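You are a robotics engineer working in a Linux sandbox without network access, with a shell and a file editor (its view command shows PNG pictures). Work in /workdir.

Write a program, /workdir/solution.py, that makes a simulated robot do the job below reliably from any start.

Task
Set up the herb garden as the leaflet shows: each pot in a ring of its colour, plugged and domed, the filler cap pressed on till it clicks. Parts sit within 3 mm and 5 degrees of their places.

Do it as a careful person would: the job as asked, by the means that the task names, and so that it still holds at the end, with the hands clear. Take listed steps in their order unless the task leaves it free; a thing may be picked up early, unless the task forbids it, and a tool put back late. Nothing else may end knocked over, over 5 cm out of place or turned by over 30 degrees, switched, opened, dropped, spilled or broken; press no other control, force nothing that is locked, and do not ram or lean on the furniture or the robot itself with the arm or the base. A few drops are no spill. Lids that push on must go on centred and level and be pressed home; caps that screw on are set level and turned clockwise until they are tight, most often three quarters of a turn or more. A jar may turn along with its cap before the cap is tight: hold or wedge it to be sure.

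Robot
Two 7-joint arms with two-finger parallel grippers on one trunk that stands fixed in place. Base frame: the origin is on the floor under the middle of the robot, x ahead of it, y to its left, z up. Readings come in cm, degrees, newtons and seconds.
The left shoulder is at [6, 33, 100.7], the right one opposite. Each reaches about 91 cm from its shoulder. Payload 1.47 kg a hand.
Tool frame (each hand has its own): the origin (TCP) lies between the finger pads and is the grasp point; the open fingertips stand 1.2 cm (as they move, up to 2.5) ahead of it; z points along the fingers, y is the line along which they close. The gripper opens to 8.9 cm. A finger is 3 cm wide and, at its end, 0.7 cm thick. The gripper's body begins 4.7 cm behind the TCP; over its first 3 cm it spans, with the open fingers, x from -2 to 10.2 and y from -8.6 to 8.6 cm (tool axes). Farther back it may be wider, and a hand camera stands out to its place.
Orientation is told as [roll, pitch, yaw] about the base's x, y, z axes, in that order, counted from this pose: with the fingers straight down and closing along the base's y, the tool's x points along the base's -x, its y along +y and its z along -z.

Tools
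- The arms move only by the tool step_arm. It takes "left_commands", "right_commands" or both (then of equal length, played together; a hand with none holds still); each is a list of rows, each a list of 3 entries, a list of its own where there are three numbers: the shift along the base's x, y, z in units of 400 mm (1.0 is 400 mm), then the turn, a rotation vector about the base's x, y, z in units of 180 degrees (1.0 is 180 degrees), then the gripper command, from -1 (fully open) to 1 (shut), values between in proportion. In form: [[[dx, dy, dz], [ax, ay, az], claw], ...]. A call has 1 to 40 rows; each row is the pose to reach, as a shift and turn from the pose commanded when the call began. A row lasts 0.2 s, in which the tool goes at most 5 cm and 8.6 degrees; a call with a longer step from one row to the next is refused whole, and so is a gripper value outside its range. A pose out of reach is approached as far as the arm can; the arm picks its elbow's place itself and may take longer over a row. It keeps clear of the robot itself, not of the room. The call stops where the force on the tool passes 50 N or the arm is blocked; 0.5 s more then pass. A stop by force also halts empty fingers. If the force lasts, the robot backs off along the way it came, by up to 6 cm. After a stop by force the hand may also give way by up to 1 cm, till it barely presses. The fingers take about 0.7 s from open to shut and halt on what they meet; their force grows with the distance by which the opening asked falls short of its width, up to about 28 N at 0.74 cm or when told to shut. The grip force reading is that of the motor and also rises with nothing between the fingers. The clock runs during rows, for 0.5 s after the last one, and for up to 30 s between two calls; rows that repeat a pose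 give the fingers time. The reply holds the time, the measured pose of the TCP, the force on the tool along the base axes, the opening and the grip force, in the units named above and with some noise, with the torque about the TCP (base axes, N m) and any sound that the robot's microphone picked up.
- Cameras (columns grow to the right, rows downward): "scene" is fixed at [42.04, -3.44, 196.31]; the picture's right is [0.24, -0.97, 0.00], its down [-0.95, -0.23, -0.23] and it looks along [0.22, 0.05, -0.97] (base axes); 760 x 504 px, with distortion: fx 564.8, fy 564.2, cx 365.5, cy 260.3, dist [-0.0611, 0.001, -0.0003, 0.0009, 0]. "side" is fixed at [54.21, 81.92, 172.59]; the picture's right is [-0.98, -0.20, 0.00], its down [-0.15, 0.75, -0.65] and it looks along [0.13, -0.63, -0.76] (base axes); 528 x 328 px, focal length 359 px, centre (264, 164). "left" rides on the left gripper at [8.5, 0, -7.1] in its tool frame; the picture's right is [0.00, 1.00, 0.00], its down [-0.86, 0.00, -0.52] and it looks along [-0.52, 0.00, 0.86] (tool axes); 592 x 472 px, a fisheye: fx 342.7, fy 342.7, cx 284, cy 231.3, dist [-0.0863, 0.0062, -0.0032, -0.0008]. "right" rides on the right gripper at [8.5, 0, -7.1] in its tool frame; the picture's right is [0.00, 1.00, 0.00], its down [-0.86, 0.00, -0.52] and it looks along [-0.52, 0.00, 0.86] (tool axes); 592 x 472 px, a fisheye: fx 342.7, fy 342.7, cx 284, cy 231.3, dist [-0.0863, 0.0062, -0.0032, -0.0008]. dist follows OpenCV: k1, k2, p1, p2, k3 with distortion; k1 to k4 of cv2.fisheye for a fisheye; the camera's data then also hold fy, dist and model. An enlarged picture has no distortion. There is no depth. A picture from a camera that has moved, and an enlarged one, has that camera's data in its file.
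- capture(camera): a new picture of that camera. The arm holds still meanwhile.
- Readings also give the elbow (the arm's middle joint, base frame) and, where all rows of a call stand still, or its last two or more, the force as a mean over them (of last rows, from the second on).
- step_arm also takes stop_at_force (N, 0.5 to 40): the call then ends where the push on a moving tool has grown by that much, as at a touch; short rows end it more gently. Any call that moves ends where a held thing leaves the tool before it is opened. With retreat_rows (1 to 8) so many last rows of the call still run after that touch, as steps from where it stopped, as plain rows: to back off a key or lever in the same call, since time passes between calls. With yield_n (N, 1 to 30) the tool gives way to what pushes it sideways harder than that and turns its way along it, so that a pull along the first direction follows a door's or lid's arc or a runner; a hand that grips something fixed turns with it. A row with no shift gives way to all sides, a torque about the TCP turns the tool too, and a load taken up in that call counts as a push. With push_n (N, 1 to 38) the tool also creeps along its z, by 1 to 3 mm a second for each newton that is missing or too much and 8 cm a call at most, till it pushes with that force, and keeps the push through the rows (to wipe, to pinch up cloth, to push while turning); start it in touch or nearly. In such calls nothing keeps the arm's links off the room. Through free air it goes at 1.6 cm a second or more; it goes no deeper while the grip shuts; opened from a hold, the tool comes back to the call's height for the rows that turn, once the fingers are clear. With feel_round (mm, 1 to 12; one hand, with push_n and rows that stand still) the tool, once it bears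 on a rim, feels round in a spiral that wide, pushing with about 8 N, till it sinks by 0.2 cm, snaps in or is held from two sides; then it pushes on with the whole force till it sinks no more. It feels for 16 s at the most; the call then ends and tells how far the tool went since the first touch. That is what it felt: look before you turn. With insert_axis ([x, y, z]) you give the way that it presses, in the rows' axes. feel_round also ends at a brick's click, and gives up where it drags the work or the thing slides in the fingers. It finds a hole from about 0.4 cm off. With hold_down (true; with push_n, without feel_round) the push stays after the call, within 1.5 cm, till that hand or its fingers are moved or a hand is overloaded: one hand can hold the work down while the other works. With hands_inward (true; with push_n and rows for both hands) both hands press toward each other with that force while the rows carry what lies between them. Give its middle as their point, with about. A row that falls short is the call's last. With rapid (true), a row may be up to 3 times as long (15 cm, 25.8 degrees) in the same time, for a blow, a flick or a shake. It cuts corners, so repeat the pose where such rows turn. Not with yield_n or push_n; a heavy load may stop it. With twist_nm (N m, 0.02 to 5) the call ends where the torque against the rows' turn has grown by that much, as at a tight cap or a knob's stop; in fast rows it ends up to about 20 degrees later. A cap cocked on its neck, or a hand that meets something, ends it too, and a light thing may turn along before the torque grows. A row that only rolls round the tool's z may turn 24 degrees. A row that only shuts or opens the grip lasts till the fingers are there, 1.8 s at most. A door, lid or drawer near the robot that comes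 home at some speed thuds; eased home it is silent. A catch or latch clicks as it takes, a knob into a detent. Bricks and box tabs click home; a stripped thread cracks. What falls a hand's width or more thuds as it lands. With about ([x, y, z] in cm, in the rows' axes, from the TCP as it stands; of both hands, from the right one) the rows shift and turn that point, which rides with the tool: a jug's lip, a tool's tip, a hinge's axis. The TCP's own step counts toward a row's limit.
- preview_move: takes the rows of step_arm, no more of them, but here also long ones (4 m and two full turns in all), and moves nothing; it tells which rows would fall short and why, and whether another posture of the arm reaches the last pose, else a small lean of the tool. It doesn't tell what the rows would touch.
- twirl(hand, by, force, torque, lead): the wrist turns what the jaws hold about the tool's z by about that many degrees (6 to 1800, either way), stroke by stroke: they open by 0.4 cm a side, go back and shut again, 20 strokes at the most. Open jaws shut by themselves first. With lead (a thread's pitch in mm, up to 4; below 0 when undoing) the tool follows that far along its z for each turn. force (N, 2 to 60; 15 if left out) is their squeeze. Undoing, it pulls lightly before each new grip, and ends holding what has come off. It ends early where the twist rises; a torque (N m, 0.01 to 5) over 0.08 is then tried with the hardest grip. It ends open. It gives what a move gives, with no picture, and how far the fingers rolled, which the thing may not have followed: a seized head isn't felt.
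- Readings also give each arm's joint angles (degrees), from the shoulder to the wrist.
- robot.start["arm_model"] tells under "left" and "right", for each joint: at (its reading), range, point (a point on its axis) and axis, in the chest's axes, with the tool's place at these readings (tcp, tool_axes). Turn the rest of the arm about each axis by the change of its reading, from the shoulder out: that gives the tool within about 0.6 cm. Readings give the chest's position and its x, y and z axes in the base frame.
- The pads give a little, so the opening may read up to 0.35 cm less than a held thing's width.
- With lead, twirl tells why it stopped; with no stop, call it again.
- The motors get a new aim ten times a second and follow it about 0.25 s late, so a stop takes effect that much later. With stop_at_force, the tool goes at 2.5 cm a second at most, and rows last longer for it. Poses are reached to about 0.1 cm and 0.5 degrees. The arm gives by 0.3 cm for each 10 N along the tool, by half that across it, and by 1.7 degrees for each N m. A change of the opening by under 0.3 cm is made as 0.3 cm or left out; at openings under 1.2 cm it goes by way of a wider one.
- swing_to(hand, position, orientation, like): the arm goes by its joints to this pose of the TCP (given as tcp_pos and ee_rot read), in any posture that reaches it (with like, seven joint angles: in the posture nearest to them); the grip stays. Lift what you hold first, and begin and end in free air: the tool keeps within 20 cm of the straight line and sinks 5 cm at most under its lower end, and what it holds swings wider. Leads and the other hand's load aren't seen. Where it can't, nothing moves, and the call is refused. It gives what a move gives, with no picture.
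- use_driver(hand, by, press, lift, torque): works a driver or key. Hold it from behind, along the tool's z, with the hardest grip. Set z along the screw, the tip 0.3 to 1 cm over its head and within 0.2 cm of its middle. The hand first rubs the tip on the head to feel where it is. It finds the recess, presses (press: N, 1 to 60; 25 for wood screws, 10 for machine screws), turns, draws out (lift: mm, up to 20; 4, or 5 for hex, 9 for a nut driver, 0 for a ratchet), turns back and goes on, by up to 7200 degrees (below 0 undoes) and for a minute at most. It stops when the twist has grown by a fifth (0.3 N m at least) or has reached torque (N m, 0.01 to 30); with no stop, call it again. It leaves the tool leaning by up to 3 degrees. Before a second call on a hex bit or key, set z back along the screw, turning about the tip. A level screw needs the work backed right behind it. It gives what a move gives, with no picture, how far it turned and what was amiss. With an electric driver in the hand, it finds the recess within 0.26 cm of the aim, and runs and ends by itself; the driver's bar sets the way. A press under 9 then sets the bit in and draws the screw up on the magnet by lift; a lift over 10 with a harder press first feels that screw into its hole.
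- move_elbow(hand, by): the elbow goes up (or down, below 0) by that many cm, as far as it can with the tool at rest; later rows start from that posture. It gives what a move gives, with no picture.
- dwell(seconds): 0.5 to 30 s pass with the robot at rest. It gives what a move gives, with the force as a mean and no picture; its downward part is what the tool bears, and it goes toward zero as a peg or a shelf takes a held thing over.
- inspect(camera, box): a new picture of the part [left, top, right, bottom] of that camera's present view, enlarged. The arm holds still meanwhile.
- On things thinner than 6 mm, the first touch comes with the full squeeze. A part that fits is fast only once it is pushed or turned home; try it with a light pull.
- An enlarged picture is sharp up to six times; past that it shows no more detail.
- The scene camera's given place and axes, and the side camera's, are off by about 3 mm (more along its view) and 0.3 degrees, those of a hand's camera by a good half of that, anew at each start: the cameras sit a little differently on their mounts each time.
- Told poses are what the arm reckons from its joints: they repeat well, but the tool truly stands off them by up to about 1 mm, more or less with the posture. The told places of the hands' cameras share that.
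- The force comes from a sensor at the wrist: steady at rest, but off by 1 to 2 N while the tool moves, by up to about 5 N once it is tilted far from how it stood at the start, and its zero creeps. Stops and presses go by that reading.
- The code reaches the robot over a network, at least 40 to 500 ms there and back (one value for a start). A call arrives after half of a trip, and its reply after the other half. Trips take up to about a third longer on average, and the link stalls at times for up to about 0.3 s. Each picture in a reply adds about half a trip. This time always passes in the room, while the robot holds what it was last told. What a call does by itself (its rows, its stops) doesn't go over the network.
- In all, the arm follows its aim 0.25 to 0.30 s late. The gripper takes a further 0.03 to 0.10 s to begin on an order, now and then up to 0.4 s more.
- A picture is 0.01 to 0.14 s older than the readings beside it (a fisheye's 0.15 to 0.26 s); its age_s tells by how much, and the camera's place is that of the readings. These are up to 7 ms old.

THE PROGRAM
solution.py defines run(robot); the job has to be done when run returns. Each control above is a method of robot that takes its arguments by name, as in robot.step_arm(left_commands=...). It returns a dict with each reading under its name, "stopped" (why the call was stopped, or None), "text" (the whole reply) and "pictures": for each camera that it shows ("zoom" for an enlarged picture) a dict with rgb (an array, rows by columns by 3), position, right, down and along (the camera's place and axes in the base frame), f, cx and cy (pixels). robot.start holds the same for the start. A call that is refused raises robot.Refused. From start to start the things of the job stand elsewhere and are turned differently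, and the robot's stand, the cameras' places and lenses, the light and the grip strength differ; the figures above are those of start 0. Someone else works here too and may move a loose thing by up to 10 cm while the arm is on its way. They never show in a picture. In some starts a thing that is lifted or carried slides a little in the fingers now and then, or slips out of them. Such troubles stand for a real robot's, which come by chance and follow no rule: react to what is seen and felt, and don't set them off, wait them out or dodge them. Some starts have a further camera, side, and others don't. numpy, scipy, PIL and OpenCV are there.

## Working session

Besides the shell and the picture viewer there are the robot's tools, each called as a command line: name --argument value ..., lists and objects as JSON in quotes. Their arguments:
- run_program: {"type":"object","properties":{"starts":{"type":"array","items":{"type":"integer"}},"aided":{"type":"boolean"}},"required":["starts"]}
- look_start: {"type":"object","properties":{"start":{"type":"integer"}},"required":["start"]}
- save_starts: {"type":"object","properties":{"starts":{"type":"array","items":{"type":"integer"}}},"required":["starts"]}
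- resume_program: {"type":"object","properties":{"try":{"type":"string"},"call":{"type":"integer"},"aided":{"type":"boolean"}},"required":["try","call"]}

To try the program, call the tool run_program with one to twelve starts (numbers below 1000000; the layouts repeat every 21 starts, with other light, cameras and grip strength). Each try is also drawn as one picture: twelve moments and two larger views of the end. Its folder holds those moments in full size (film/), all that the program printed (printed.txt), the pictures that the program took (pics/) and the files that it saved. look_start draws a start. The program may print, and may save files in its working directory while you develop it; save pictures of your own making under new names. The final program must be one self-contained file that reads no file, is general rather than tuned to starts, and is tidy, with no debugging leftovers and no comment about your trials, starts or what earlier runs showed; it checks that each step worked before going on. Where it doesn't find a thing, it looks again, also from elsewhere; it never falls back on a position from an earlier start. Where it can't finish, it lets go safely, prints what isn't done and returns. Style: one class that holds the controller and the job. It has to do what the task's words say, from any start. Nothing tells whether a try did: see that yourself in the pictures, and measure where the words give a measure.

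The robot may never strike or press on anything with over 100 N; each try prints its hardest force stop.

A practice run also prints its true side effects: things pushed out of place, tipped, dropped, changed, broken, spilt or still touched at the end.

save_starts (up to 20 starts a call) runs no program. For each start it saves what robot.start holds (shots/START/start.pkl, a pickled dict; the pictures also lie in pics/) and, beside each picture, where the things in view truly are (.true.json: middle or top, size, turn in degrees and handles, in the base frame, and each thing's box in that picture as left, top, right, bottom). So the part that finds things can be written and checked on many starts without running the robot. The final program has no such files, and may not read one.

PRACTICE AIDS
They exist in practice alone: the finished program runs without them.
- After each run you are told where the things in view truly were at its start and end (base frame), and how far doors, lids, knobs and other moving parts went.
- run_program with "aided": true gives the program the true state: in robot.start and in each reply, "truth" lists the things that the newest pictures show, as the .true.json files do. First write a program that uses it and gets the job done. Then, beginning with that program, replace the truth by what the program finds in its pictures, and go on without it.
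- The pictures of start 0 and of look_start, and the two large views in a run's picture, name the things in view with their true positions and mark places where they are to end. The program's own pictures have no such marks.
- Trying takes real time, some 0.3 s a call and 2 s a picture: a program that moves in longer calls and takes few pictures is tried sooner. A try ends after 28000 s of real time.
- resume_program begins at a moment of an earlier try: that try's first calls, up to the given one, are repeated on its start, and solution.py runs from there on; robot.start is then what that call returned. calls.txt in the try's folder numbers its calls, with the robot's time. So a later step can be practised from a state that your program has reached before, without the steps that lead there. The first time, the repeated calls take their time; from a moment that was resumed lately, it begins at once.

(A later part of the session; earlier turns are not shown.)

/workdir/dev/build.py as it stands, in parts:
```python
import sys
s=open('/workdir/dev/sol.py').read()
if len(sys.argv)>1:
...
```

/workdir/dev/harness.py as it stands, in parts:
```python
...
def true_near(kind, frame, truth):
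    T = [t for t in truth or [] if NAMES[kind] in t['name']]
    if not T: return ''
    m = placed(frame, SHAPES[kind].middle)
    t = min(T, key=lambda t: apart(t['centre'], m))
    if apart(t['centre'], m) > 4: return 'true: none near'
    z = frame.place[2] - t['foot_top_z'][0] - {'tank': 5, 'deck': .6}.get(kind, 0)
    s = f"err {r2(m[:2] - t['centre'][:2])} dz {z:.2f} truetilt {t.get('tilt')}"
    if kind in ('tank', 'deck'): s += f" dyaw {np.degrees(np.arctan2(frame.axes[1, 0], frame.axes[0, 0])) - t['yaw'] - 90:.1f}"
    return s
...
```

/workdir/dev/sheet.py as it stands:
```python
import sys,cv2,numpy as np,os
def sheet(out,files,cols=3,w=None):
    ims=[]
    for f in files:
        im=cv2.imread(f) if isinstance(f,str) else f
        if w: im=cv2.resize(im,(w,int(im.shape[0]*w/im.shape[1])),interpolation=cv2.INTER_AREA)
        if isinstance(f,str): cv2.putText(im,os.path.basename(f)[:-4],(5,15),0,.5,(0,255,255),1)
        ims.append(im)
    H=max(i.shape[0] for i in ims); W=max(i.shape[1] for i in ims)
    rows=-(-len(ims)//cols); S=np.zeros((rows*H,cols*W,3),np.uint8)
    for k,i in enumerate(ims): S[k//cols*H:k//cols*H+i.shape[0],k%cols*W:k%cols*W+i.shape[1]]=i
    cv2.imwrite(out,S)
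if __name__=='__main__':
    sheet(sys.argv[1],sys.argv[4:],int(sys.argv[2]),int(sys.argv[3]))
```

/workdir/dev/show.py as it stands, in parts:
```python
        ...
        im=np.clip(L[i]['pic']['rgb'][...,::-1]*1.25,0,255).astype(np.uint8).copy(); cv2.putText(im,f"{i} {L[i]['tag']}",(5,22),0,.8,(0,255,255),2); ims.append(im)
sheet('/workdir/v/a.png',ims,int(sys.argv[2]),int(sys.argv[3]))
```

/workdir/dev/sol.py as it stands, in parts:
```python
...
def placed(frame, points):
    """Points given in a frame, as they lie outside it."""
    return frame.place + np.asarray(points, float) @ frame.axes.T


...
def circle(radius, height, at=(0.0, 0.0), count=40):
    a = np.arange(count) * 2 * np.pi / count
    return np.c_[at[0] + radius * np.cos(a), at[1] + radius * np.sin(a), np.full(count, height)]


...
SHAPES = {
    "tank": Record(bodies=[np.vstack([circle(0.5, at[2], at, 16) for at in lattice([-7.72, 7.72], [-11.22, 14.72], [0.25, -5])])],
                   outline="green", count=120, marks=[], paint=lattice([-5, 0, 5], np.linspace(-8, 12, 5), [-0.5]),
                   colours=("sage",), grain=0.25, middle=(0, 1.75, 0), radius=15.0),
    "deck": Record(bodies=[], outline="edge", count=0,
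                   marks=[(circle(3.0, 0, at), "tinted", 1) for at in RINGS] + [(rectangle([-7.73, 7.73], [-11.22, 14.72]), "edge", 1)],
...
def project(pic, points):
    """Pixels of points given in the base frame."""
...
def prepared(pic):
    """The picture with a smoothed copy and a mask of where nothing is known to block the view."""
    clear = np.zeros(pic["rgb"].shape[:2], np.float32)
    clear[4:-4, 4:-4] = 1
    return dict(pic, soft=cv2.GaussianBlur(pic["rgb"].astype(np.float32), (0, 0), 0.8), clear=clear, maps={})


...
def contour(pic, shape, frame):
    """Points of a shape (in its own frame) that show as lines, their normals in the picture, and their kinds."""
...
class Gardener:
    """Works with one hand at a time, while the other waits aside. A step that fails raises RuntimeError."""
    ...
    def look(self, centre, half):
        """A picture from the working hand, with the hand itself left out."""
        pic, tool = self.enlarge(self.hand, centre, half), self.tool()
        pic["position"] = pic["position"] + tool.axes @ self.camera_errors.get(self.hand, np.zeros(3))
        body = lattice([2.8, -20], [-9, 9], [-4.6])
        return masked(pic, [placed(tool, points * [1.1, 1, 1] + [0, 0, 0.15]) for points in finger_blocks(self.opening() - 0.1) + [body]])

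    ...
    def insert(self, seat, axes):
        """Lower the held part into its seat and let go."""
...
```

```bash
cd /workdir && cut -c1-190 runs/010_start2/log.txt | head -130
```

```text
  swing<park<run l [34.52, 62.53, 107.64] w 8.87 0.1 F [0.4, -0.1, 0.2] q [-45, -36, -1, 142, -1, 44, 1] t 3.6  
  calibrate<park<run l [34.53, 62.52, 107.66] w 8.87 0.1 F [0.2, -0.1, 0.3] q [-45, -36, -1, 142, -1, 44, 1] t 4.8  
  PIC 0 calibrate<park<run left
    fit calibrate<park<run None m 0.72 n 80 moved [-0.08, -0.14, 0.03] [0.0, 0.0, 0.0] 
  swing<park<run r [34.42, -62.51, 107.68] w 8.87 0.0 F [-0.3, -0.4, -0.3] q [-45, -36, -1, 142, -1, 44, 1] t 9.0  
  calibrate<park<run r [34.51, -62.46, 107.65] w 8.87 0.0 F [-0.4, -0.4, -0.4] q [-45, -36, -1, 142, -1, 44, 1] t 10.2  
  PIC 1 calibrate<park<run right
    fit calibrate<park<run None m 0.79 n 89 moved [-0.16, 0.01, 0.07] [0.0, 0.0, 0.0] 
  PIC 2 overviews<find_large<seat_deck scene
  swing<use<find_large l [46.1, 24.29, 107.76] w 8.87 0.1 F [0.1, 0.1, 0.1] q [12, -36, 0, 142, 0, 44, 0] t 14.4  
  travel<look_from<examine l [66.83, 21.41, 106.61] w 8.87 0.2 F [0.2, 0.5, -0.2] q [11, 6, 0, 105, 0, 39, 0] t 16.6  
  PIC 3 find_large<seat_deck<attempt left
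  travel<look_from<examine l [74.64, 19.87, 106.54] w 8.87 0.1 F [0.3, 0.3, -0.5] q [11, 22, 0, 83, 0, 45, 0] t 18.4  
  PIC 4 find_large<seat_deck<attempt left
== identify [0.2s] tank m 0.99 n 233 [76.28, 16.44, 81.13] lean 0.0 err [-0.09, -0.01] dz 0.13 truetilt 0 dyaw -0.0
  swing<park<overviews l [34.57, 62.42, 107.72] w 8.87 0.0 F [0.1, 0.0, 0.1] q [-45, -36, -1, 142, -1, 44, 1] t 21.9  
  PIC 5 overviews<find_large<seat_deck scene
  swing<use<find_large l [46.26, 41.02, 107.69] w 8.87 0.0 F [0.4, -0.1, -0.4] q [-11, -36, 0, 142, 0, 44, 0] t 26.1  
  travel<look_from<examine l [68.45, 46.87, 103.88] w 8.87 0.1 F [0.0, 0.0, 0.0] q [-11, 11, -1, 103, 1, 36, 0] t 28.5  
  PIC 6 find_large<seat_deck<attempt left
  travel<look_from<examine l [76.25, 48.51, 103.89] w 8.87 0.1 F [-0.4, 0.5, -0.2] q [-11, 27, -1, 80, 1, 43, -1] t 30.3  
  PIC 7 find_large<seat_deck<attempt left
== identify [0.2s] deck m 0.98 n 627 [78.15, 46.23, 78.2] lean 0.2 err [-0.04, -0.02] dz 0.00 truetilt 0 dyaw -0.2
== choose [0.1s] deck left cost 0.44 az/tilt [(-10, 30), (-11, 30)] to [76.3, 16.4, 81.1] lean 0
  travel<take<seat_deck l [77.15, 46.51, 90.27] w 3.6 0.0 F [0.1, 0.5, -0.2] q [-22, 37, 12, 88, 10, 29, -32] t 33.1  
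  travel<take<seat_deck l [77.23, 46.43, 84.55] w 3.6 0.1 F [0.0, -0.1, 0.1] q [-22, 42, 13, 89, 11, 22, -34] t 34.7  
  take<seat_deck<attempt l [77.24, 46.46, 81.61] w 3.6 0.0 F [-0.1, 0.2, 0.1] q [-22, 45, 13, 89, 11, 19, -35] t 37.1  
  take<seat_deck<attempt l [77.24, 46.46, 81.62] w 2.03 27.6 F [-0.3, 0.5, 0.1] q [-22, 45, 13, 89, 11, 19, -35] t 39.0  
  travel<seat_deck<attempt l [77.29, 46.35, 87.55] w 2.03 27.5 F [-0.3, 0.2, -2.5] q [-22, 39, 12, 88, 10, 26, -33] t 41.1  
        held err [-0.09, -0.08] dz 0.03 truetilt 0 dyaw -0.1
  travel<seat_deck<attempt l [75.48, 16.85, 87.57] w 2.03 28.0 F [0.2, 0.7, -2.0] q [19, 35, -6, 97, -2, 15, 5] t 43.7  
        held err [-0.09, -0.05] dz 0.90 truetilt 4 dyaw -1.1
  PIC 8 seat_deck<attempt<run left
    fit refit_hold<seat_deck<attempt deck m 0.98 n 223 moved [0.05, -0.11, -0.08] [0.2, 0.0, 0.4] err [0.05, 0.04] dz 0.82 truetilt 4 dyaw -0.6
  seat_deck<attempt<run l [75.44, 16.91, 87.18] w 2.03 28.1 F [-0.1, 0.1, -1.9] q [18, 35, -6, 98, -2, 14, 4] t 45.3  
        held err [0.05, -0.14] dz 0.84 truetilt 4 dyaw -0.3
  seat_deck<attempt<run l [75.35, 16.98, 85.97] w 2.03 28.4 F [0.2, 0.2, -2.1] q [18, 37, -6, 98, -2, 12, 4] t 47.1  
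        held err [-0.05, -0.16] dz 0.82 truetilt 4 dyaw -0.2
  seat_deck<attempt<run l [75.02, 16.49, 85.98] w 2.03 27.7 F [-0.1, 0.4, -2.1] q [19, 36, -6, 99, -2, 12, 5] t 49.1  
        held err [0.03, -0.15] dz 0.74 truetilt 4 dyaw -0.2
  seat_deck<attempt<run l [75.24, 16.64, 85.25] w 2.03 28.5 F [1.1, -0.2, -2.2] q [15, 38, -2, 96, 0, 16, 2] t 51.2  
        held err [-0.05, -0.23] dz -0.05 truetilt 0 dyaw -0.1
  lower<seat_deck<attempt l [75.36, 16.62, 84.43] w 2.03 28.0 F [-0.2, -0.2, -0.3] q [15, 39, -2, 96, 0, 15, 2] t 53.0 STOP stopped in row 5 (left hand): the force on the tool changed by as 
        held err [-0.04, -0.15] dz -0.07 truetilt 0 dyaw -1.0
== lower [0.0s] dz -0.20
  release<seat_deck<attempt l [75.36, 16.61, 84.43] w 2.84 0.0 F [-0.1, 0.1, 0.0] q [15, 39, -2, 96, 0, 15, 2] t 54.4  
  release<seat_deck<attempt l [75.33, 16.61, 90.39] w 2.84 0.0 F [0.2, -0.1, -0.3] q [15, 33, -2, 94, 0, 23, 2] t 56.2  
  travel<look_from<examine l [65.55, 20.31, 106.47] w 8.87 0.1 F [0.0, 0.1, -0.4] q [13, 4, -2, 108, 0, 38, 0] t 58.2  
  PIC 9 find_large<seat_deck<attempt left
  travel<look_from<examine l [73.48, 18.69, 106.4] w 8.87 0.0 F [-0.2, 0.4, -0.2] q [13, 20, -1, 86, 1, 43, 0] t 60.0  
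  PIC 10 find_large<seat_deck<attempt left
== identify [0.1s] deck m 0.95 n 609 [76.33, 16.48, 80.94] lean 0.3 err [-0.05, 0.03] dz -0.06 truetilt 0 dyaw -0.6
  swing<park<overviews l [34.52, 62.43, 107.72] w 8.87 0.0 F [-0.3, 0.1, -0.1] q [-45, -36, -1, 142, -1, 44, 1] t 63.4  
  PIC 11 overviews<survey<fill scene
  PIC 12 overviews<survey<fill scene
  PIC 13 overviews<survey<fill scene
  PIC 14 overviews<survey<fill scene
  PIC 15 overviews<survey<fill scene
  PIC 16 overviews<survey<fill scene
  PIC 17 overviews<survey<fill scene
  PIC 18 overviews<survey<fill scene
  PIC 19 overviews<survey<fill scene
  PIC 20 overviews<survey<fill scene
  PIC 21 overviews<survey<fill scene
  PIC 22 overviews<survey<fill scene
== survey [5.6s] 
      green pot [66.0, 40.1, 79.0] lean 0 q 0.89 
      green pot [58.7, 58.1, 79.0] lean 0 q 0.85 
      purple pot [66.0, 58.2, 79.0] lean 0 q 0.91 
      purple pot [66.0, 49.1, 79.0] lean 0 q 0.87 
      yellow pot [58.8, 40.1, 79.0] lean 0 q 0.93 
      yellow pot [58.7, 49.1, 79.0] lean 0 q 0.90 
      brown plug [58.1, 25.5, 79.1] lean 0 q 0.93 
      brown plug [62.9, 21.5, 79.1] lean 0 q 0.92 
      brown plug [62.9, 29.5, 79.1] lean 0 q 0.90 
      brown plug [63.0, 13.5, 79.1] lean 0 q 0.87 
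      brown plug [57.0, 14.6, 79.1] lean 0 q 0.87 
      brown plug [58.2, 9.5, 79.1] lean 0 q 0.84 
      pale dome [59.2, -22.6, 78.7] lean 0 q 0.61 
      pale dome [63.1, -1.4, 78.7] lean 0 q 0.61 
      pale dome [69.4, -8.1, 78.7] lean 0 q 0.61 
      pale dome [66.1, -28.1, 78.7] lean 0 q 0.57 
      pale dome [61.1, -12.0, 78.7] lean 0 q 0.54 
      pale dome [67.2, -17.4, 78.7] lean 0 q 0.52 
      blue cap [56.1, -30.6, 77.5] lean 0 q 0.75
  swing<use<fill l [43.01, 50.74, 107.69] w 8.87 0.0 F [0.4, 0.0, 0.0] q [-25, -36, 0, 142, 0, 44, 0] t 75.8  
  travel<look_from<examine l [48.58, 53.31, 92.21] w 8.87 0.0 F [0.3, 0.5, 0.0] q [-25, -10, -1, 149, 0, 11, 0] t 78.4  
  PIC 23 measure<fill<attempt left
  travel<look_from<examine l [55.83, 56.73, 92.25] w 8.87 0.2 F [0.3, 0.4, 0.3] q [-24, 4, -1, 133, 1, 13, 0] t 80.1  
  PIC 24 measure<fill<attempt left
== identify [0.0s] pot m 0.91 n 234 [58.0, 56.88, 76.32] lean 1.2 err [-0.0, -0.06] dz -0.08 truetilt 0
    fit measure<fill<attempt pot m 0.88 n 225 moved [-0.0, 0.02, -0.0] [0.0, 0.0, 0.0] err [-0.01, -0.04] dz -0.08 truetilt 0
== choose [0.1s] pot left cost 0.70 az/tilt [(20, 30), (0, 30)] to [80.3, 27.7, 78.1] lean 0
  travel<take<fill l [57.82, 56.92, 90.39] w 5.8 0.1 F [0.2, -0.3, 0.0] q [-27, 9, 2, 130, 10, 11, -14] t 82.3  
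  travel<take<fill l [57.82, 56.83, 85.2] w 5.8 0.1 F [0.2, 0.2, 0.2] q [-29, 16, 5, 131, 13, 3, -17] t 83.6  
  take<fill<attempt l [57.83, 56.91, 82.22] w 5.8 0.0 F [0.0, 0.1, 0.2] q [-31, 20, 8, 131, 14, -2, -19] t 86.0  
  take<fill<attempt l [57.84, 56.88, 82.32] w 4.12 12.2 F [0.3, -0.2, 2.5] q [-30, 20, 7, 131, 14, -2, -19] t 87.9  
  travel<insert<fill l [57.86, 56.9, 88.61] w 4.12 12.3 F [0.4, 0.0, -0.3] q [-27, 12, 3, 130, 12, 8, -15] t 89.3  
        held err [0.02, -0.15] dz -0.09 truetilt 0
  travel<insert<fill l [80.21, 27.67, 88.53] w 4.12 12.5 F [0.1, 0.1, -0.5] q [5, 40, -1, 85, -4, 24, 8] t 92.2  
        held err [-0.1, -0.13] dz -0.07 truetilt 0
  travel<insert<fill l [80.16, 27.69, 88.24] w 4.12 12.2 F [0.2, 0.3, -0.3] q [5, 41, -1, 86, -4, 24, 8] t 93.5  
        held err [-0.05, -0.11] dz -0.06 truetilt 0
  PIC 25 insert<fill<attempt left
    fit refit_garden<insert<fill deck m 0.97 n 86 moved [-0.06, -0.06, 0.0] [0.0, 0.0, -0.0] err [-0.11, -0.03] dz -0.06 truetilt 0 dyaw -0.6
    fit refit_hold<insert<fill pot m 0.95 n 95 moved [-0.04, 0.0, -0.1] [0.1, 0.5, 0.0] err [-0.06, -0.11] dz -0.16 truetilt 0
  insert<fill<attempt l [80.13, 27.57, 87.91] w 4.12 12.8 F [0.1, 0.0, -0.2] q [5, 41, -1, 86, -5, 23, 8] t 95.1  
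        held err [-0.09, -0.13] dz -0.09 truetilt 0
  lower<insert<fill l [80.17, 27.67, 84.14] w 4.12 12.4 F [0.3, 0.0, 0.5] q [5, 44, -1, 87, -5, 18, 9] t 98.1 STOP stopped in row 11 (left hand): the force on the tool changed by as much as 
        held err [-0.03, -0.14] dz -0.16 truetilt 0
== lower [0.0s] dz -0.10
  release<insert<fill l [80.17, 27.67, 84.14] w 4.96 0.1 F [0.1, 0.1, -0.1] q [5, 44, -1, 86, -5, 18, 9] t 99.5  
  release<insert<fill l [80.09, 27.65, 90.19] w 4.96 0.0 F [0.0, 0.2, 0.0] q [5, 39, -1, 85, -4, 25, 8] t 101.3  
  PIC 26 fill<attempt<run left
    fit sits<fill<attempt pot m 0.88 n 70 moved [0.07, 0.08, 0.04] [-0.1, -0.0, 0.0] err [-0.03, -0.09] dz -0.02 truetilt 0
== sits [0.0s] pot True
== fill [6.0s] green pot True

  travel<look_from<examine l [80.1, 27.65, 90.36] w 4.96 0.0 F [-0.1, 0.2, -0.2] q [5, 39, -1, 85, -4, 25, 8] t 103.0  
  travel<look_from<examine l [54.69, 52.69, 92.2] w 8.87 0.1 F [0.1, 0.0, 0.1] q [-10, -1, -12, 139, 0, 12, 0] t 105.8  
  PIC 27 measure<fill<attempt left
  travel<look_from<examine l [62.15, 55.71, 92.15] w 8.87 0.1 F [0.1, 0.2, 0.1] q [-12, 13, -10, 121, 7, 16, -5] t 107.7  
  PIC 28 measure<fill<attempt left
== identify [0.0s] pot m 0.95 n 244 [65.17, 56.89, 76.31] lean 0.7 err [-0.03, -0.07] dz -0.09 truetilt 0
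    fit measure<fill<attempt pot m 0.91 n 233 moved [0.0, 0.01, -0.0] [0.0, 0.0, 0.0] err [-0.03, -0.06] dz -0.09 truetilt 0
== choose [0.1s] pot left cost 0.68 az/tilt [(20, 30), (0, 30)] to [72.5, 27.7, 78.1] lean 0
  travel<take<fill l [64.93, 56.84, 90.25] w 5.77 0.0 F [-0.2, 0.2, 0.2] q [-15, 20, -6, 115, 11, 16, -11] t 109.8  
  travel<take<fill l [64.94, 56.87, 85.18] w 5.77 0.2 F [0.1, 0.3, 0.1] q [-17, 26, -4, 116, 13, 9, -13] t 111.2  
  take<fill<attempt l [64.91, 56.85, 82.19] w 5.77 0.1 F [-0.1, 0.0, 0.3] q [-19, 29, -2, 116, 14, 5, -14] t 113.7  
  take<fill<attempt l [65.0, 56.88, 82.34] w 4.15 12.3 F [-0.4, 0.3, 2.8] q [-18, 29, -2, 116, 14, 5, -14] t 115.8  
```

View /workdir/runs/010_start2/film.png

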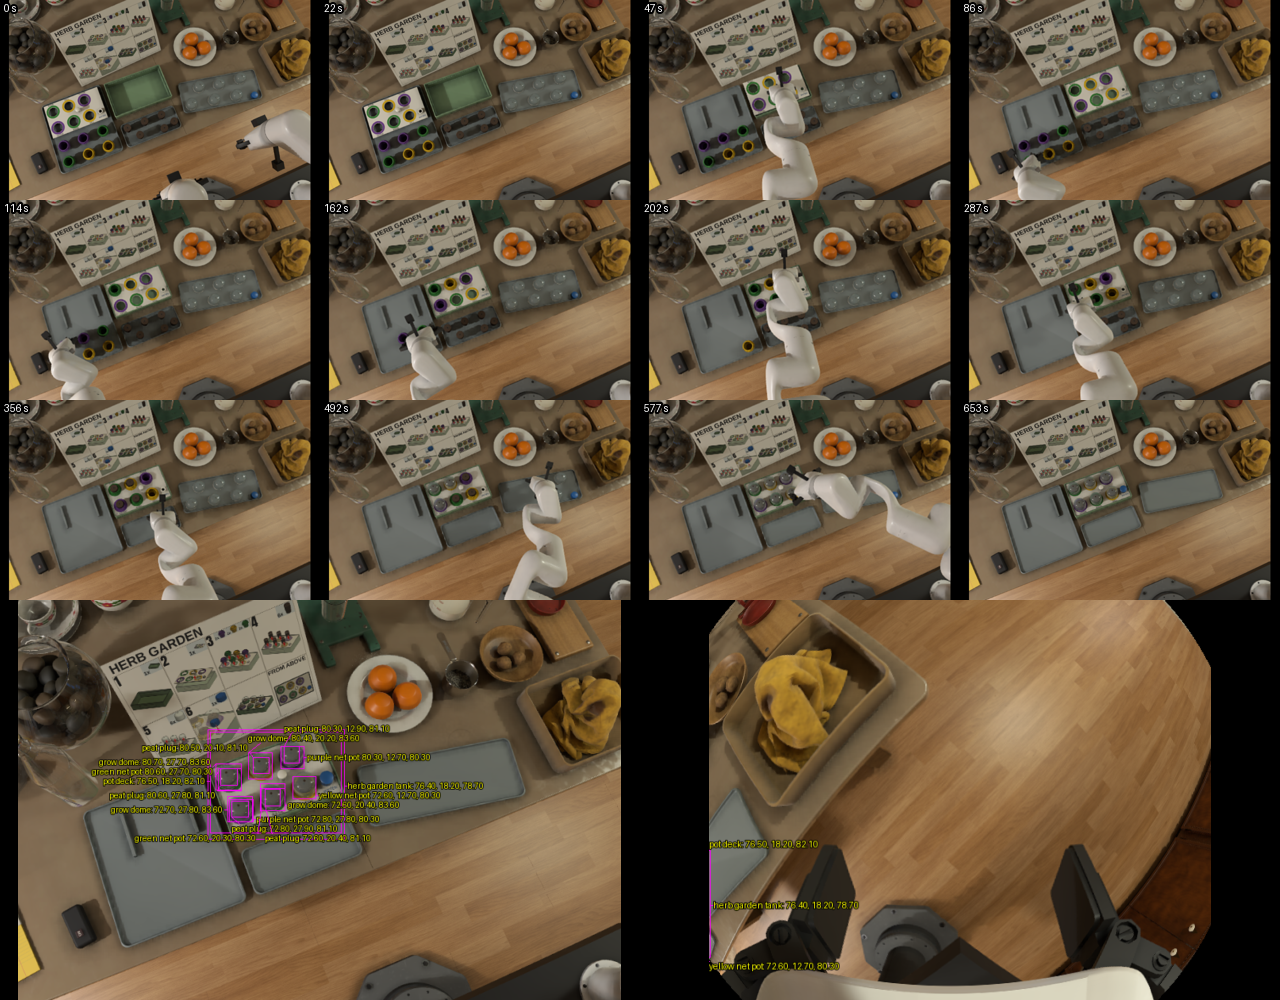

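```bash
cd /workdir && tail -48 runs/010_start2/log.txt | cut -c1-200; grep -E "fit refit_hold|fit sits|== lower|== choose|fit measure" runs/010_start2/log.txt | cut -c1-150 | sed -n 30,92p
```

```text
    fit measure<fill<attempt cap m 0.99 n 158 moved [-0.01, -0.01, 0.0] [0.0, 0.0, 0.0] 
== choose [0.5s] cap right cost 1.72 az/tilt [(0, 30), (80, 30)] to [72.4, 7.5, 81.0] lean 0
  travel<take<fill r [54.93, -31.73, 90.28] w 4.55 0.0 F [0.0, 0.0, -0.6] q [31, -5, -32, 146, -16, 8, 14] t 605.6  
  travel<take<fill r [54.97, -31.78, 82.3] w 4.55 0.1 F [-0.2, 0.1, -0.6] q [10, 10, -5, 148, 14, -8, -9] t 607.0  
  take<fill<attempt r [54.93, -31.77, 79.33] w 4.55 0.1 F [0.1, -0.2, -0.8] q [3, 16, 1, 148, 12, -13, -8] t 609.4  
  take<fill<attempt r [54.94, -31.77, 79.31] w 3.07 18.7 F [0.3, -0.1, -0.6] q [3, 16, 2, 148, 12, -13, -8] t 610.8  
  travel<insert<fill r [54.94, -31.75, 90.46] w 3.07 18.7 F [0.1, -0.4, -0.9] q [34, -5, -34, 146, -16, 9, 14] t 612.4  
        held 
  travel<insert<fill r [72.31, 7.34, 90.34] w 3.07 18.3 F [0.1, 0.2, -0.4] q [28, 60, -7, 45, 34, 62, -67] t 615.5  
        held 
  travel<insert<fill r [72.35, 7.32, 86.15] w 3.07 18.8 F [0.1, 0.3, 0.1] q [28, 61, -6, 48, 35, 57, -69] t 616.9  
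        held 
  PIC 101 insert<fill<attempt right
    fit refit_garden<insert<fill deck m 0.66 n 65 moved [0.04, 0.0, 0.0] [0.0, 0.0, 0.0] err [0.09, 0.01] dz -0.06 truetilt 0 dyaw 0.3
    fit refit_hold<insert<fill cap m 0.49 n 27 moved [-0.01, -0.06, -0.01] [-0.2, 0.1, 0.0] 
  insert<fill<attempt r [72.38, 7.34, 85.64] w 3.07 19.0 F [0.1, 0.5, -0.2] q [28, 62, -6, 48, 35, 57, -69] t 618.4  
        held 
  lower<insert<fill r [72.4, 7.32, 84.69] w 3.07 18.6 F [-0.5, 0.4, -0.1] q [28, 62, -5, 49, 35, 56, -70] t 620.2 STOP stopped in row 5 (right hand): the force on the tool changed by as much as  
        held 
== lower [0.0s] dz 0.56
  release<insert<fill r [72.41, 7.32, 84.7] w 3.97 0.0 F [0.1, 0.4, -0.2] q [28, 62, -5, 49, 35, 56, -70] t 621.6  
  release<insert<fill r [72.4, 7.3, 90.63] w 3.97 0.1 F [0.2, 0.5, -0.3] q [27, 60, -6, 44, 32, 62, -66] t 623.4  
  PIC 102 fill<attempt<run right
    fit sits<fill<attempt cap m 1.00 n 24 moved [-0.03, -0.01, 0.03] [-0.1, -0.0, 0.0] 
== sits [0.0s] cap True
== fill [1.0s] blue cap True

  travel<press_cap<attempt r [72.67, 7.65, 90.41] w 0.0 22.7 F [0.1, 0.3, -0.8] q [46, 54, -26, 60, 26, 46, -10] t 626.3  
  travel<press_cap<attempt r [72.64, 7.68, 87.6] w 0.0 22.2 F [0.1, 0.2, -0.4] q [46, 55, -24, 62, 26, 42, -10] t 627.7  
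  press_cap<attempt<run r [72.69, 7.68, 85.87] w 0.0 22.2 F [-0.2, -0.1, 0.4] q [47, 57, -26, 62, 29, 41, -12] t 630.7 STOP stopped in row 11 (right hand): the force on the tool changed by as much as 
  press_cap<attempt<run r [72.7, 7.68, 85.87] w 0.0 21.6 F [0.6, 0.2, 1.3] q [47, 57, -26, 62, 29, 41, -12] t 631.9  
  press_cap<attempt<run r [72.72, 7.69, 85.86] w 0.0 21.7 F [-0.3, -0.3, 3.6] q [47, 57, -26, 62, 29, 41, -12] t 633.1  
  press_cap<attempt<run r [72.71, 7.68, 85.86] w 0.0 22.1 F [0.2, 0.4, 4.7] q [47, 57, -26, 62, 29, 41, -12] t 634.3  
  press_cap<attempt<run r [72.73, 7.71, 85.86] w 0.0 21.7 F [-1.1, -0.2, 6.9] q [46, 57, -26, 62, 29, 41, -12] t 635.5  
  press_cap<attempt<run r [72.73, 7.71, 85.85] w 0.0 22.2 F [-1.2, -0.2, 7.5] q [46, 57, -26, 62, 29, 41, -12] t 636.7  
  press_cap<attempt<run r [72.73, 7.72, 85.85] w 0.0 22.7 F [-2.0, -1.0, 9.7] q [46, 57, -26, 62, 29, 41, -12] t 637.9  
  press_cap<attempt<run r [72.74, 7.72, 85.85] w 0.0 22.1 F [-2.7, -1.2, 10.6] q [46, 57, -26, 62, 29, 40, -12] t 639.1  
  press_cap<attempt<run r [72.75, 7.73, 85.84] w 0.0 22.1 F [-3.9, -1.9, 12.6] q [46, 57, -26, 62, 29, 40, -12] t 640.3  
  press_cap<attempt<run r [72.76, 7.74, 85.83] w 0.0 21.9 F [-4.2, -2.0, 13.7] q [46, 57, -26, 62, 29, 40, -12] t 641.5  
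  press_cap<attempt<run r [72.8, 7.75, 85.82] w 0.0 22.0 F [-4.6, -2.6, 15.5] q [46, 57, -26, 62, 29, 40, -12] t 642.6  
  press_cap<attempt<run r [72.83, 7.75, 85.81] w 0.0 22.3 F [-4.3, -2.8, 16.4] q [46, 57, -26, 62, 29, 40, -12] t 643.8  
>>> Starting this step anew: the right hand didn't get where it was sent.
  travel<press_cap<attempt r [72.68, 7.65, 88.74] w 0.0 22.9 F [0.3, 0.2, -0.7] q [46, 55, -26, 61, 28, 44, -11] t 645.3  
>>> Starting this step anew: the right hand didn't get where it was sent.
  travel<park<run r [72.72, 7.66, 90.27] w 0.0 22.4 F [0.1, 0.2, -0.5] q [46, 54, -27, 60, 27, 46, -10] t 646.5  
  travel<park<run r [41.0, -11.65, 107.62] w 8.87 0.0 F [0.4, 0.2, -0.6] q [62, -40, -25, 141, -26, 48, 20] t 649.4  
  swing<park<run r [34.47, -62.5, 107.72] w 8.87 0.1 F [-0.3, -0.1, -0.6] q [-45, -36, -1, 142, -1, 43, 0] t 652.6  
>>> Not done: the cap didn't click.
== choose [0.2s] pot left cost 0.68 az/tilt [(10, 30), (-20, 30)] to [72.4, 12.8, 78.1] lean 0
    fit refit_hold<insert<fill pot m 0.84 n 82 moved [0.01, -0.0, -0.06] [0.1, 0.5, 0.0] err [-0.08, -0.07] dz -0.08 truetilt 0
== lower [0.0s] dz -0.01
    fit sits<fill<attempt pot m 0.90 n 72 moved [0.02, 0.0, -0.01] [-0.1, -0.0, 0.0] err [-0.03, -0.05] dz -0.07 truetilt 0
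    fit measure<fill<attempt plug m 0.93 n 179 moved [0.01, -0.0, -0.01] [0.0, 0.0, 0.0] err [-0.09, -0.04] dz -0.14 truetilt 0
== choose [0.2s] plug left cost 0.09 az/tilt [(0, 30), (0, 30)] to [80.5, 27.6, 78.5] lean 0
    fit refit_hold<insert<fill plug m 0.89 n 65 moved [0.03, 0.0, -0.12] [-0.1, -0.6, -0.0] err [-0.1, -0.03] dz -0.27 truetilt 0
== lower [0.0s] dz -0.07
    fit sits<fill<attempt plug m 0.90 n 36 moved [0.06, 0.05, 0.03] [-0.1, 0.1, 0.0] err [-0.06, -0.0] dz -0.08 truetilt 0
    fit measure<fill<attempt plug m 0.98 n 188 moved [0.01, 0.0, -0.01] [0.0, 0.0, 0.0] err [-0.08, -0.06] dz -0.06 truetilt 0
== choose [0.3s] plug left cost 0.05 az/tilt [(-10, 30), (0, 30)] to [72.7, 27.8, 78.5] lean 0
    fit refit_hold<insert<fill plug m 0.86 n 63 moved [0.06, -0.0, -0.17] [-0.1, -0.4, -0.0] err [-0.11, -0.1] dz -0.21 truetilt 0
== lower [0.0s] dz -0.07
    fit sits<fill<attempt plug m 0.93 n 37 moved [0.05, 0.05, 0.04] [-0.1, 0.1, 0.0] err [-0.08, -0.07] dz -0.08 truetilt 0
    fit measure<fill<attempt plug m 0.97 n 186 moved [0.01, -0.01, -0.01] [0.0, 0.0, 0.0] err [-0.07, -0.04] dz -0.10 truetilt 0
== choose [0.4s] plug left cost 0.03 az/tilt [(-10, 30), (-10, 30)] to [80.3, 20.1, 78.5] lean 0
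    fit refit_hold<insert<fill plug m 0.66 n 47 moved [0.02, -0.01, -0.05] [-0.3, -0.1, -0.0] err [-0.09, -0.08] dz -0.18 truetilt 0
== lower [0.0s] dz 0.06
    fit sits<fill<attempt plug m 0.90 n 36 moved [0.07, -0.03, 0.03] [0.0, 0.1, 0.0] err [-0.06, -0.07] dz -0.08 truetilt 0
    fit measure<fill<attempt plug m 0.97 n 186 moved [0.01, -0.0, -0.01] [0.0, 0.0, 0.0] err [-0.07, -0.02] dz -0.10 truetilt 0
== choose [0.4s] plug left cost 0.30 az/tilt [(-50, 30), (-10, 30)] to [72.6, 20.3, 78.5] lean 0
    fit refit_hold<insert<fill plug m 0.77 n 56 moved [0.06, -0.01, -0.12] [0.0, -0.4, -0.0] err [-0.12, 0.01] dz -0.20 truetilt 0
== lower [0.0s] dz -0.00
    fit sits<fill<attempt plug m 0.95 n 38 moved [0.02, 0.05, 0.03] [-0.1, -0.0, 0.0] err [-0.06, -0.07] dz -0.08 truetilt 0
    fit measure<fill<attempt plug m 0.98 n 188 moved [0.01, -0.0, -0.01] [0.0, 0.0, 0.0] err [-0.08, -0.01] dz -0.11 truetilt 0
== choose [0.5s] plug left cost 0.05 az/tilt [(-20, 30), (-20, 30)] to [80.2, 12.6, 78.5] lean 0
    fit refit_hold<insert<fill plug m 0.65 n 46 moved [0.04, -0.02, -0.06] [-0.3, 0.1, -0.0] err [-0.05, -0.07] dz -0.18 truetilt 0
== lower [0.0s] dz 0.04
    fit sits<fill<attempt plug m 0.90 n 36 moved [0.03, 0.04, 0.04] [-0.1, 0.0, 0.0] err [-0.04, -0.05] dz -0.08 truetilt 0
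    fit measure<fill<attempt plug m 0.97 n 186 moved [-0.01, -0.02, -0.0] [0.0, 0.0, 0.0] true: none near
== choose [0.5s] plug left cost 0.08 az/tilt [(-30, 30), (-20, 30)] to [72.4, 12.8, 78.5] lean 0
    fit refit_hold<insert<fill plug m 0.69 n 52 moved [0.01, -0.0, -0.14] [-0.1, -0.2, -0.0] true: none near
== lower [0.0s] dz -0.02
    fit sits<fill<attempt plug m 0.93 n 37 moved [0.13, -0.02, 0.02] [0.0, 0.2, 0.0] true: none near
    fit measure<fill<attempt dome m 0.78 n 162 moved [0.0, -0.0, -0.01] [0.0, 0.0, 0.0] err [-0.03, -0.02] dz -0.11 truetilt 0
== choose [0.7s] dome left cost 0.12 az/tilt [(-30, 30), (0, 30)] to [80.5, 27.7, 81.2] lean 0
    fit refit_hold<insert<fill dome m 0.55 n 51 moved [-0.01, -0.0, -0.02] [-0.0, 0.1, 0.0] err [-0.09, -0.02] dz -0.12 truetilt 0
== lower [0.0s] dz -0.10
    fit sits<fill<attempt dome m 0.87 n 55 moved [0.11, 0.08, 0.04] [0.0, 0.1, 0.0] err [-0.11, 0.01] dz -0.03 truetilt 0
    fit measure<fill<attempt dome m 0.76 n 159 moved [0.0, -0.0, 0.0] [0.0, 0.0, 0.0] err [-0.03, -0.02] dz 0.17 truetilt 0
== choose [0.7s] dome left cost 0.15 az/tilt [(-30, 30), (0, 30)] to [72.7, 27.8, 81.2] lean 0
    fit refit_hold<insert<fill dome m 0.68 n 63 moved [-0.03, -0.0, -0.22] [-0.1, 0.2, -0.0] err [-0.03, -0.06] dz -0.03 truetilt 0
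== lower [0.0s] dz 0.00
    fit sits<fill<attempt dome m 0.82 n 52 moved [0.05, 0.02, 0.02] [-0.0, 0.2, 0.0] err [-0.0, -0.03] dz -0.04 truetilt 0
    fit measure<fill<attempt dome m 0.76 n 157 moved [-0.01, 0.01, -0.01] [0.0, 0.0, 0.0] err [-0.12, 0.03] dz -0.11 truetilt 0
== choose [0.6s] dome left cost 0.13 az/tilt [(-40, 30), (-10, 30)] to [80.3, 20.1, 81.2] lean 0
    fit refit_hold<insert<fill dome m 0.56 n 51 moved [0.03, -0.0, 0.01] [-0.0, 0.2, 0.0] err [-0.11, -0.06] dz -0.07 truetilt 0
== lower [0.0s] dz -0.07
    fit sits<fill<attempt dome m 0.74 n 48 moved [-0.01, -0.0, 0.08] [-0.0, 0.1, 0.0] err [-0.04, -0.03] dz 0.01 truetilt 0
    fit measure<fill<attempt dome m 0.71 n 147 moved [-0.0, 0.0, 0.0] [0.0, 0.0, 0.0] err [-0.09, 0.08] dz 0.01 truetilt 0
== choose [0.6s] dome left cost 0.14 az/tilt [(-40, 30), (-10, 30)] to [72.6, 20.3, 81.2] lean 0
    fit refit_hold<insert<fill dome m 0.55 n 50 moved [0.08, -0.0, -0.07] [0.1, -0.0, 0.0] err [-0.07, -0.05] dz -0.04 truetilt 0
== lower [0.0s] dz -0.03
    fit sits<fill<attempt dome m 0.73 n 47 moved [-0.0, 0.01, 0.01] [0.1, 0.1, 0.0] err [-0.06, -0.08] dz -0.05 truetilt 0
    fit measure<fill<attempt dome m 0.74 n 154 moved [-0.01, -0.0, -0.01] [0.0, 0.0, 0.0] true: none near
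== choose [0.5s] dome left cost 0.13 az/tilt [(-50, 30), (-20, 30)] to [80.2, 12.7, 81.2] lean 0
    fit refit_hold<insert<fill dome m 0.60 n 54 moved [0.06, -0.01, 0.06] [0.0, 0.2, 0.0] true: none near
== lower [0.0s] dz -0.00
    fit sits<fill<attempt dome m 0.81 n 52 moved [0.05, 0.03, 0.04] [0.1, 0.1, 0.0] true: none near
    fit measure<fill<attempt dome m 0.72 n 149 moved [0.0, 0.0, -0.0] [0.0, 0.0, 0.0] true: none near
== choose [0.5s] dome left cost 0.47 az/tilt [(-50, 40), (0, 40)] to [72.4, 12.8, 81.2] lean 0
    fit refit_hold<insert<fill dome m 0.47 n 41 moved [0.03, -0.0, 0.09] [-0.1, 0.2, -0.0] true: none near
== lower [0.0s] dz -0.06
```

```bash
cd /workdir && grep -E "^==|>>>|HEARD|PREVIEW|REFUSED|fit refit_g" runs/010_start10/log.txt | cut -c1-170 | grep -v "== sits.*True" | awk 'NR<=28'; echo ...; grep -n ">>>" runs/010_start10/log.txt | head -14
```

```text
== identify [0.2s] tank m 0.69 n 165 [86.12, 11.23, 81.07] lean 0.0 err [-0.07, -0.02] dz 0.07 truetilt 0 dyaw -0.3
== identify [0.2s] deck m 0.65 n 414 [88.13, 41.18, 78.23] lean 0.6 err [-0.06, -0.07] dz 0.03 truetilt 0 dyaw -0.1
== choose [0.0s] deck left cost 0.55 az/tilt [(-10, 35), (-10, 35)] to [86.1, 11.2, 81.1] lean 0
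== lower [0.0s] dz -0.11
== identify [0.2s] deck m 0.65 n 415 [86.03, 11.11, 80.63] lean 0.3 err [-0.07, -0.04] dz -0.37 truetilt 0 dyaw -0.1
>>> Starting this step anew: the deck doesn't sit in the tank.
== identify [0.3s] deck m 0.69 n 442 [86.04, 11.16, 80.86] lean 0.4 err [-0.06, 0.01] dz -0.14 truetilt 0 dyaw -0.1
== choose [0.0s] deck left cost 1.36 az/tilt [(0, 35), (0, 35)] to [88.1, 41.2, 78.2] lean 1
== lower [0.0s] dz -0.16
== identify [0.2s] tank m 0.63 n 152 [85.95, 11.19, 81.28] lean 0.0 err [-0.14, -0.06] dz 0.28 truetilt 0 dyaw -0.1
== identify [0.2s] deck m 0.59 n 376 [88.22, 41.18, 78.27] lean 0.8 err [-0.08, -0.07] dz 0.07 truetilt 0 dyaw 0.0
== choose [0.0s] deck left cost 0.55 az/tilt [(-10, 34), (-10, 35)] to [86.0, 11.2, 81.3] lean 0
== lower [0.0s] dz -0.29
== identify [0.2s] deck m 0.57 n 366 [85.8, 11.2, 80.75] lean 1.4 err [-0.19, 0.05] dz -0.25 truetilt 0 dyaw -0.4
>>> Starting this step anew: the deck doesn't sit in the tank.
== identify [0.3s] deck m 0.69 n 440 [85.87, 11.13, 80.87] lean 0.5 err [-0.12, -0.02] dz -0.13 truetilt 0 dyaw -0.3
== choose [0.0s] deck left cost 2.03 az/tilt [(-10, 30), (-10, 30)] to [88.1, 41.2, 78.2] lean 1
== lower [0.0s] dz -0.15
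== identify [0.2s] tank m 0.84 n 201 [85.81, 11.15, 81.01] lean 0.0 err [-0.08, 0.0] dz 0.01 truetilt 0 dyaw -0.2
== identify [0.1s] deck m 0.59 n 380 [88.26, 41.18, 78.23] lean 0.6 err [-0.05, -0.07] dz 0.03 truetilt 0 dyaw -0.7
== choose [0.0s] deck left cost 0.55 az/tilt [(-10, 34), (-10, 35)] to [85.8, 11.2, 81.0] lean 0
== lower [0.0s] dz -0.07
== identify [0.1s] deck m 0.62 n 397 [85.68, 11.07, 80.72] lean 0.7 err [-0.12, -0.08] dz -0.28 truetilt 0 dyaw 0.1
== survey [4.9s] 
== identify [0.0s] pot m 0.89 n 229 [67.99, 51.9, 76.44] lean 0.8 err [-0.0, -0.07] dz 0.04 truetilt 0
== choose [0.1s] pot left cost 0.97 az/tilt [(20, 40), (-10, 40)] to [89.6, 22.3, 77.9] lean 0
    fit refit_garden<insert<fill deck m 0.39 n 36 moved [0.09, -0.14, 0.0] [0.0, 0.0, 0.0] err [-0.03, -0.23] dz -0.28 truetilt 0 dyaw 0.1
== lower [0.0s] dz -0.00
...
55:>>> Starting this step anew: the deck doesn't sit in the tank.
123:>>> Starting this step anew: the deck doesn't sit in the tank.
261:>>> Starting this step anew: the garden has been moved.
332:>>> Starting this step anew: the garden has been moved.
941:>>> Starting this step anew: the deck can't be found.
968:>>> Starting this step anew: the dome isn't where it was seen.
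1038:>>> Starting this step anew: the dome doesn't go in.
1077:>>> Starting this step anew: the dome isn't where it was seen.
1137:>>> Starting this step anew: the dome isn't where it was seen.
1165:>>> Starting this step anew: the dome isn't where it was seen.
1193:>>> Starting this step anew: the dome isn't where it was seen.
1221:>>> Starting this step anew: the dome isn't where it was seen.
1411:>>> Starting this step anew: the dome isn't where it was seen.
1437:>>> Starting this step anew: the dome isn't where it was seen.
```

```bash
cd /workdir && cat > dev/u.py <<'EOF'
import sys,pickle,glob,json,time; sys.path.insert(0,'/workdir/dev')
from sol import *
from sheet import sheet
def load(run):
    L=pickle.load(open(f'/workdir/runs/{run}/log.pkl','rb'))['log']
    return L
def pic_of(e):
    """the picture as Gardener.look gives it"""
    p=dict(e['pic']); 
    if p['rgb'].ndim<3: p['rgb']=cv2.imdecode(p['rgb'],1)
    p=prepared(p)
    if e['cam']=='scene': return p
    g=Gardener.__new__(Gardener); g.hand=e['cam']; g.readings=e['state']; g.camera_errors=e['errors']; g.enlarge=lambda *a:p
    return g.look(None,None)
def draw(pic,shape=None,frame=None,im=None,k=1,col=(0,0,255),gain=1.4):
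    if im is None:
        im=np.clip(pic['rgb'][...,::-1]*gain,0,255).astype(np.uint8); im[pic['clear']<.5]=im[pic['clear']<.5]//2+np.uint8([60,0,0])
        im=cv2.resize(im,None,fx=k,fy=k,interpolation=cv2.INTER_CUBIC)
    if shape is not None:
        own,n,_=contour(pic,shape,frame)
        for u,v in (project(pic,placed(frame,own))+.5)*k-.5: cv2.circle(im,(int(u*8),int(v*8)),8,col,-1,cv2.LINE_AA,3)
    return im
def foot(t): return np.array([*t['centre'][:2],t['foot_top_z'][0]])
def view(L,i,k=1,gain=1.4):
    e=L[i]; pic=pic_of(e); im=draw(pic,k=k,gain=gain)
    F=[f for x in L[i:i+2] for f in x['fits'] if i in f['pics'] and f['kind']]
    I=[f for f in F if f['who'].startswith('identify')]; F=[f for f in F if not f['who'].startswith(('identify','spot'))]
    if I: F.append(max(I,key=lambda f:f['out'].match*f['out'].support))
    for f in F: draw(pic,SHAPES[f['kind']],f['out'],im,k)
    cv2.putText(im,f"{i} {e['tag'].split('<')[0]} "+' '.join(f"{f['out'].match:.2f}" for f in F),(5,22),0,.7,(0,255,255),2); return im
if __name__=='__main__':
    L=load(sys.argv[1]); sheet('/workdir/v/a.png',[view(L,int(i)) for i in sys.argv[4:]],int(sys.argv[2]),int(sys.argv[3]))
EOF
python3 dev/u.py 010_start10 3 592 3 4 6 7 9 10; sed -n 1,24p runs/010_start10/log.txt | cut -c1-170
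```

```text
  swing<park<run l [34.51, 62.47, 107.68] w 8.87 0.0 F [-0.1, -0.2, -0.1] q [-45, -36, -1, 142, -1, 44, 1] t 3.4  
  calibrate<park<run l [34.51, 62.49, 107.71] w 8.87 0.1 F [-0.3, -0.1, 0.0] q [-45, -36, -1, 142, -1, 44, 1] t 4.5  
  PIC 0 calibrate<park<run left
    fit calibrate<park<run None m 0.80 n 90 moved [-0.23, 0.05, -0.03] [0.0, 0.0, 0.0] 
  travel<park<run r [40.55, -63.87, 103.39] w 8.87 0.1 F [0.3, 0.3, 0.7] q [-11, -26, -28, 139, -22, 35, 16] t 9.0  
  travel<park<run r [36.56, -60.32, 107.71] w 8.87 0.0 F [0.2, 0.2, 0.6] q [-14, -39, -22, 142, -23, 47, 18] t 10.2  
  swing<park<run r [34.51, -62.53, 107.64] w 8.87 0.1 F [0.4, 0.0, 0.8] q [-45, -36, -1, 142, 0, 44, 1] t 11.7  
  calibrate<park<run r [34.51, -62.52, 107.68] w 8.87 0.2 F [0.2, 0.1, 0.7] q [-45, -36, -1, 142, -1, 44, 1] t 12.7  
  PIC 1 calibrate<park<run right
    fit calibrate<park<run None m 0.79 n 92 moved [0.15, 0.14, 0.04] [0.0, 0.0, 0.0] 
  PIC 2 overviews<find_large<seat_deck scene
  swing<use<find_large l [45.55, 22.15, 107.66] w 8.87 0.0 F [-0.4, 0.2, 0.4] q [16, -36, 0, 142, -1, 44, 1] t 15.9  
  travel<look_from<examine l [73.17, 16.06, 106.28] w 8.87 0.0 F [-0.5, 0.4, 0.2] q [15, 18, -1, 92, 0, 35, 0] t 18.2  
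  PIC 3 find_large<seat_deck<attempt left
  travel<look_from<examine l [80.94, 14.09, 106.24] w 8.87 0.1 F [-0.5, 0.3, 0.1] q [14, 37, 0, 63, 0, 45, 0] t 19.6  
  PIC 4 find_large<seat_deck<attempt left
== identify [0.2s] tank m 0.69 n 165 [86.12, 11.23, 81.07] lean 0.0 err [-0.07, -0.02] dz 0.07 truetilt 0 dyaw -0.3
  swing<park<overviews l [34.55, 62.54, 107.7] w 8.87 0.0 F [-0.1, -0.3, 0.1] q [-45, -36, -1, 142, -1, 43, 0] t 23.0  
  PIC 5 overviews<find_large<seat_deck scene
  swing<use<find_large l [46.78, 36.83, 107.73] w 8.87 0.0 F [-0.4, 0.2, 0.1] q [-5, -36, 0, 142, 0, 44, 0] t 26.7  
  travel<look_from<examine l [76.67, 41.14, 103.86] w 8.87 0.1 F [-0.4, 0.1, 0.1] q [-6, 25, -1, 83, 1, 41, -1] t 29.1  
  PIC 6 find_large<seat_deck<attempt left
  travel<look_from<examine l [84.6, 41.98, 103.85] w 8.87 0.0 F [-0.5, 0.2, 0.1] q [-6, 49, -1, 45, 1, 56, 0] t 31.2  
  PIC 7 find_large<seat_deck<attempt left
```

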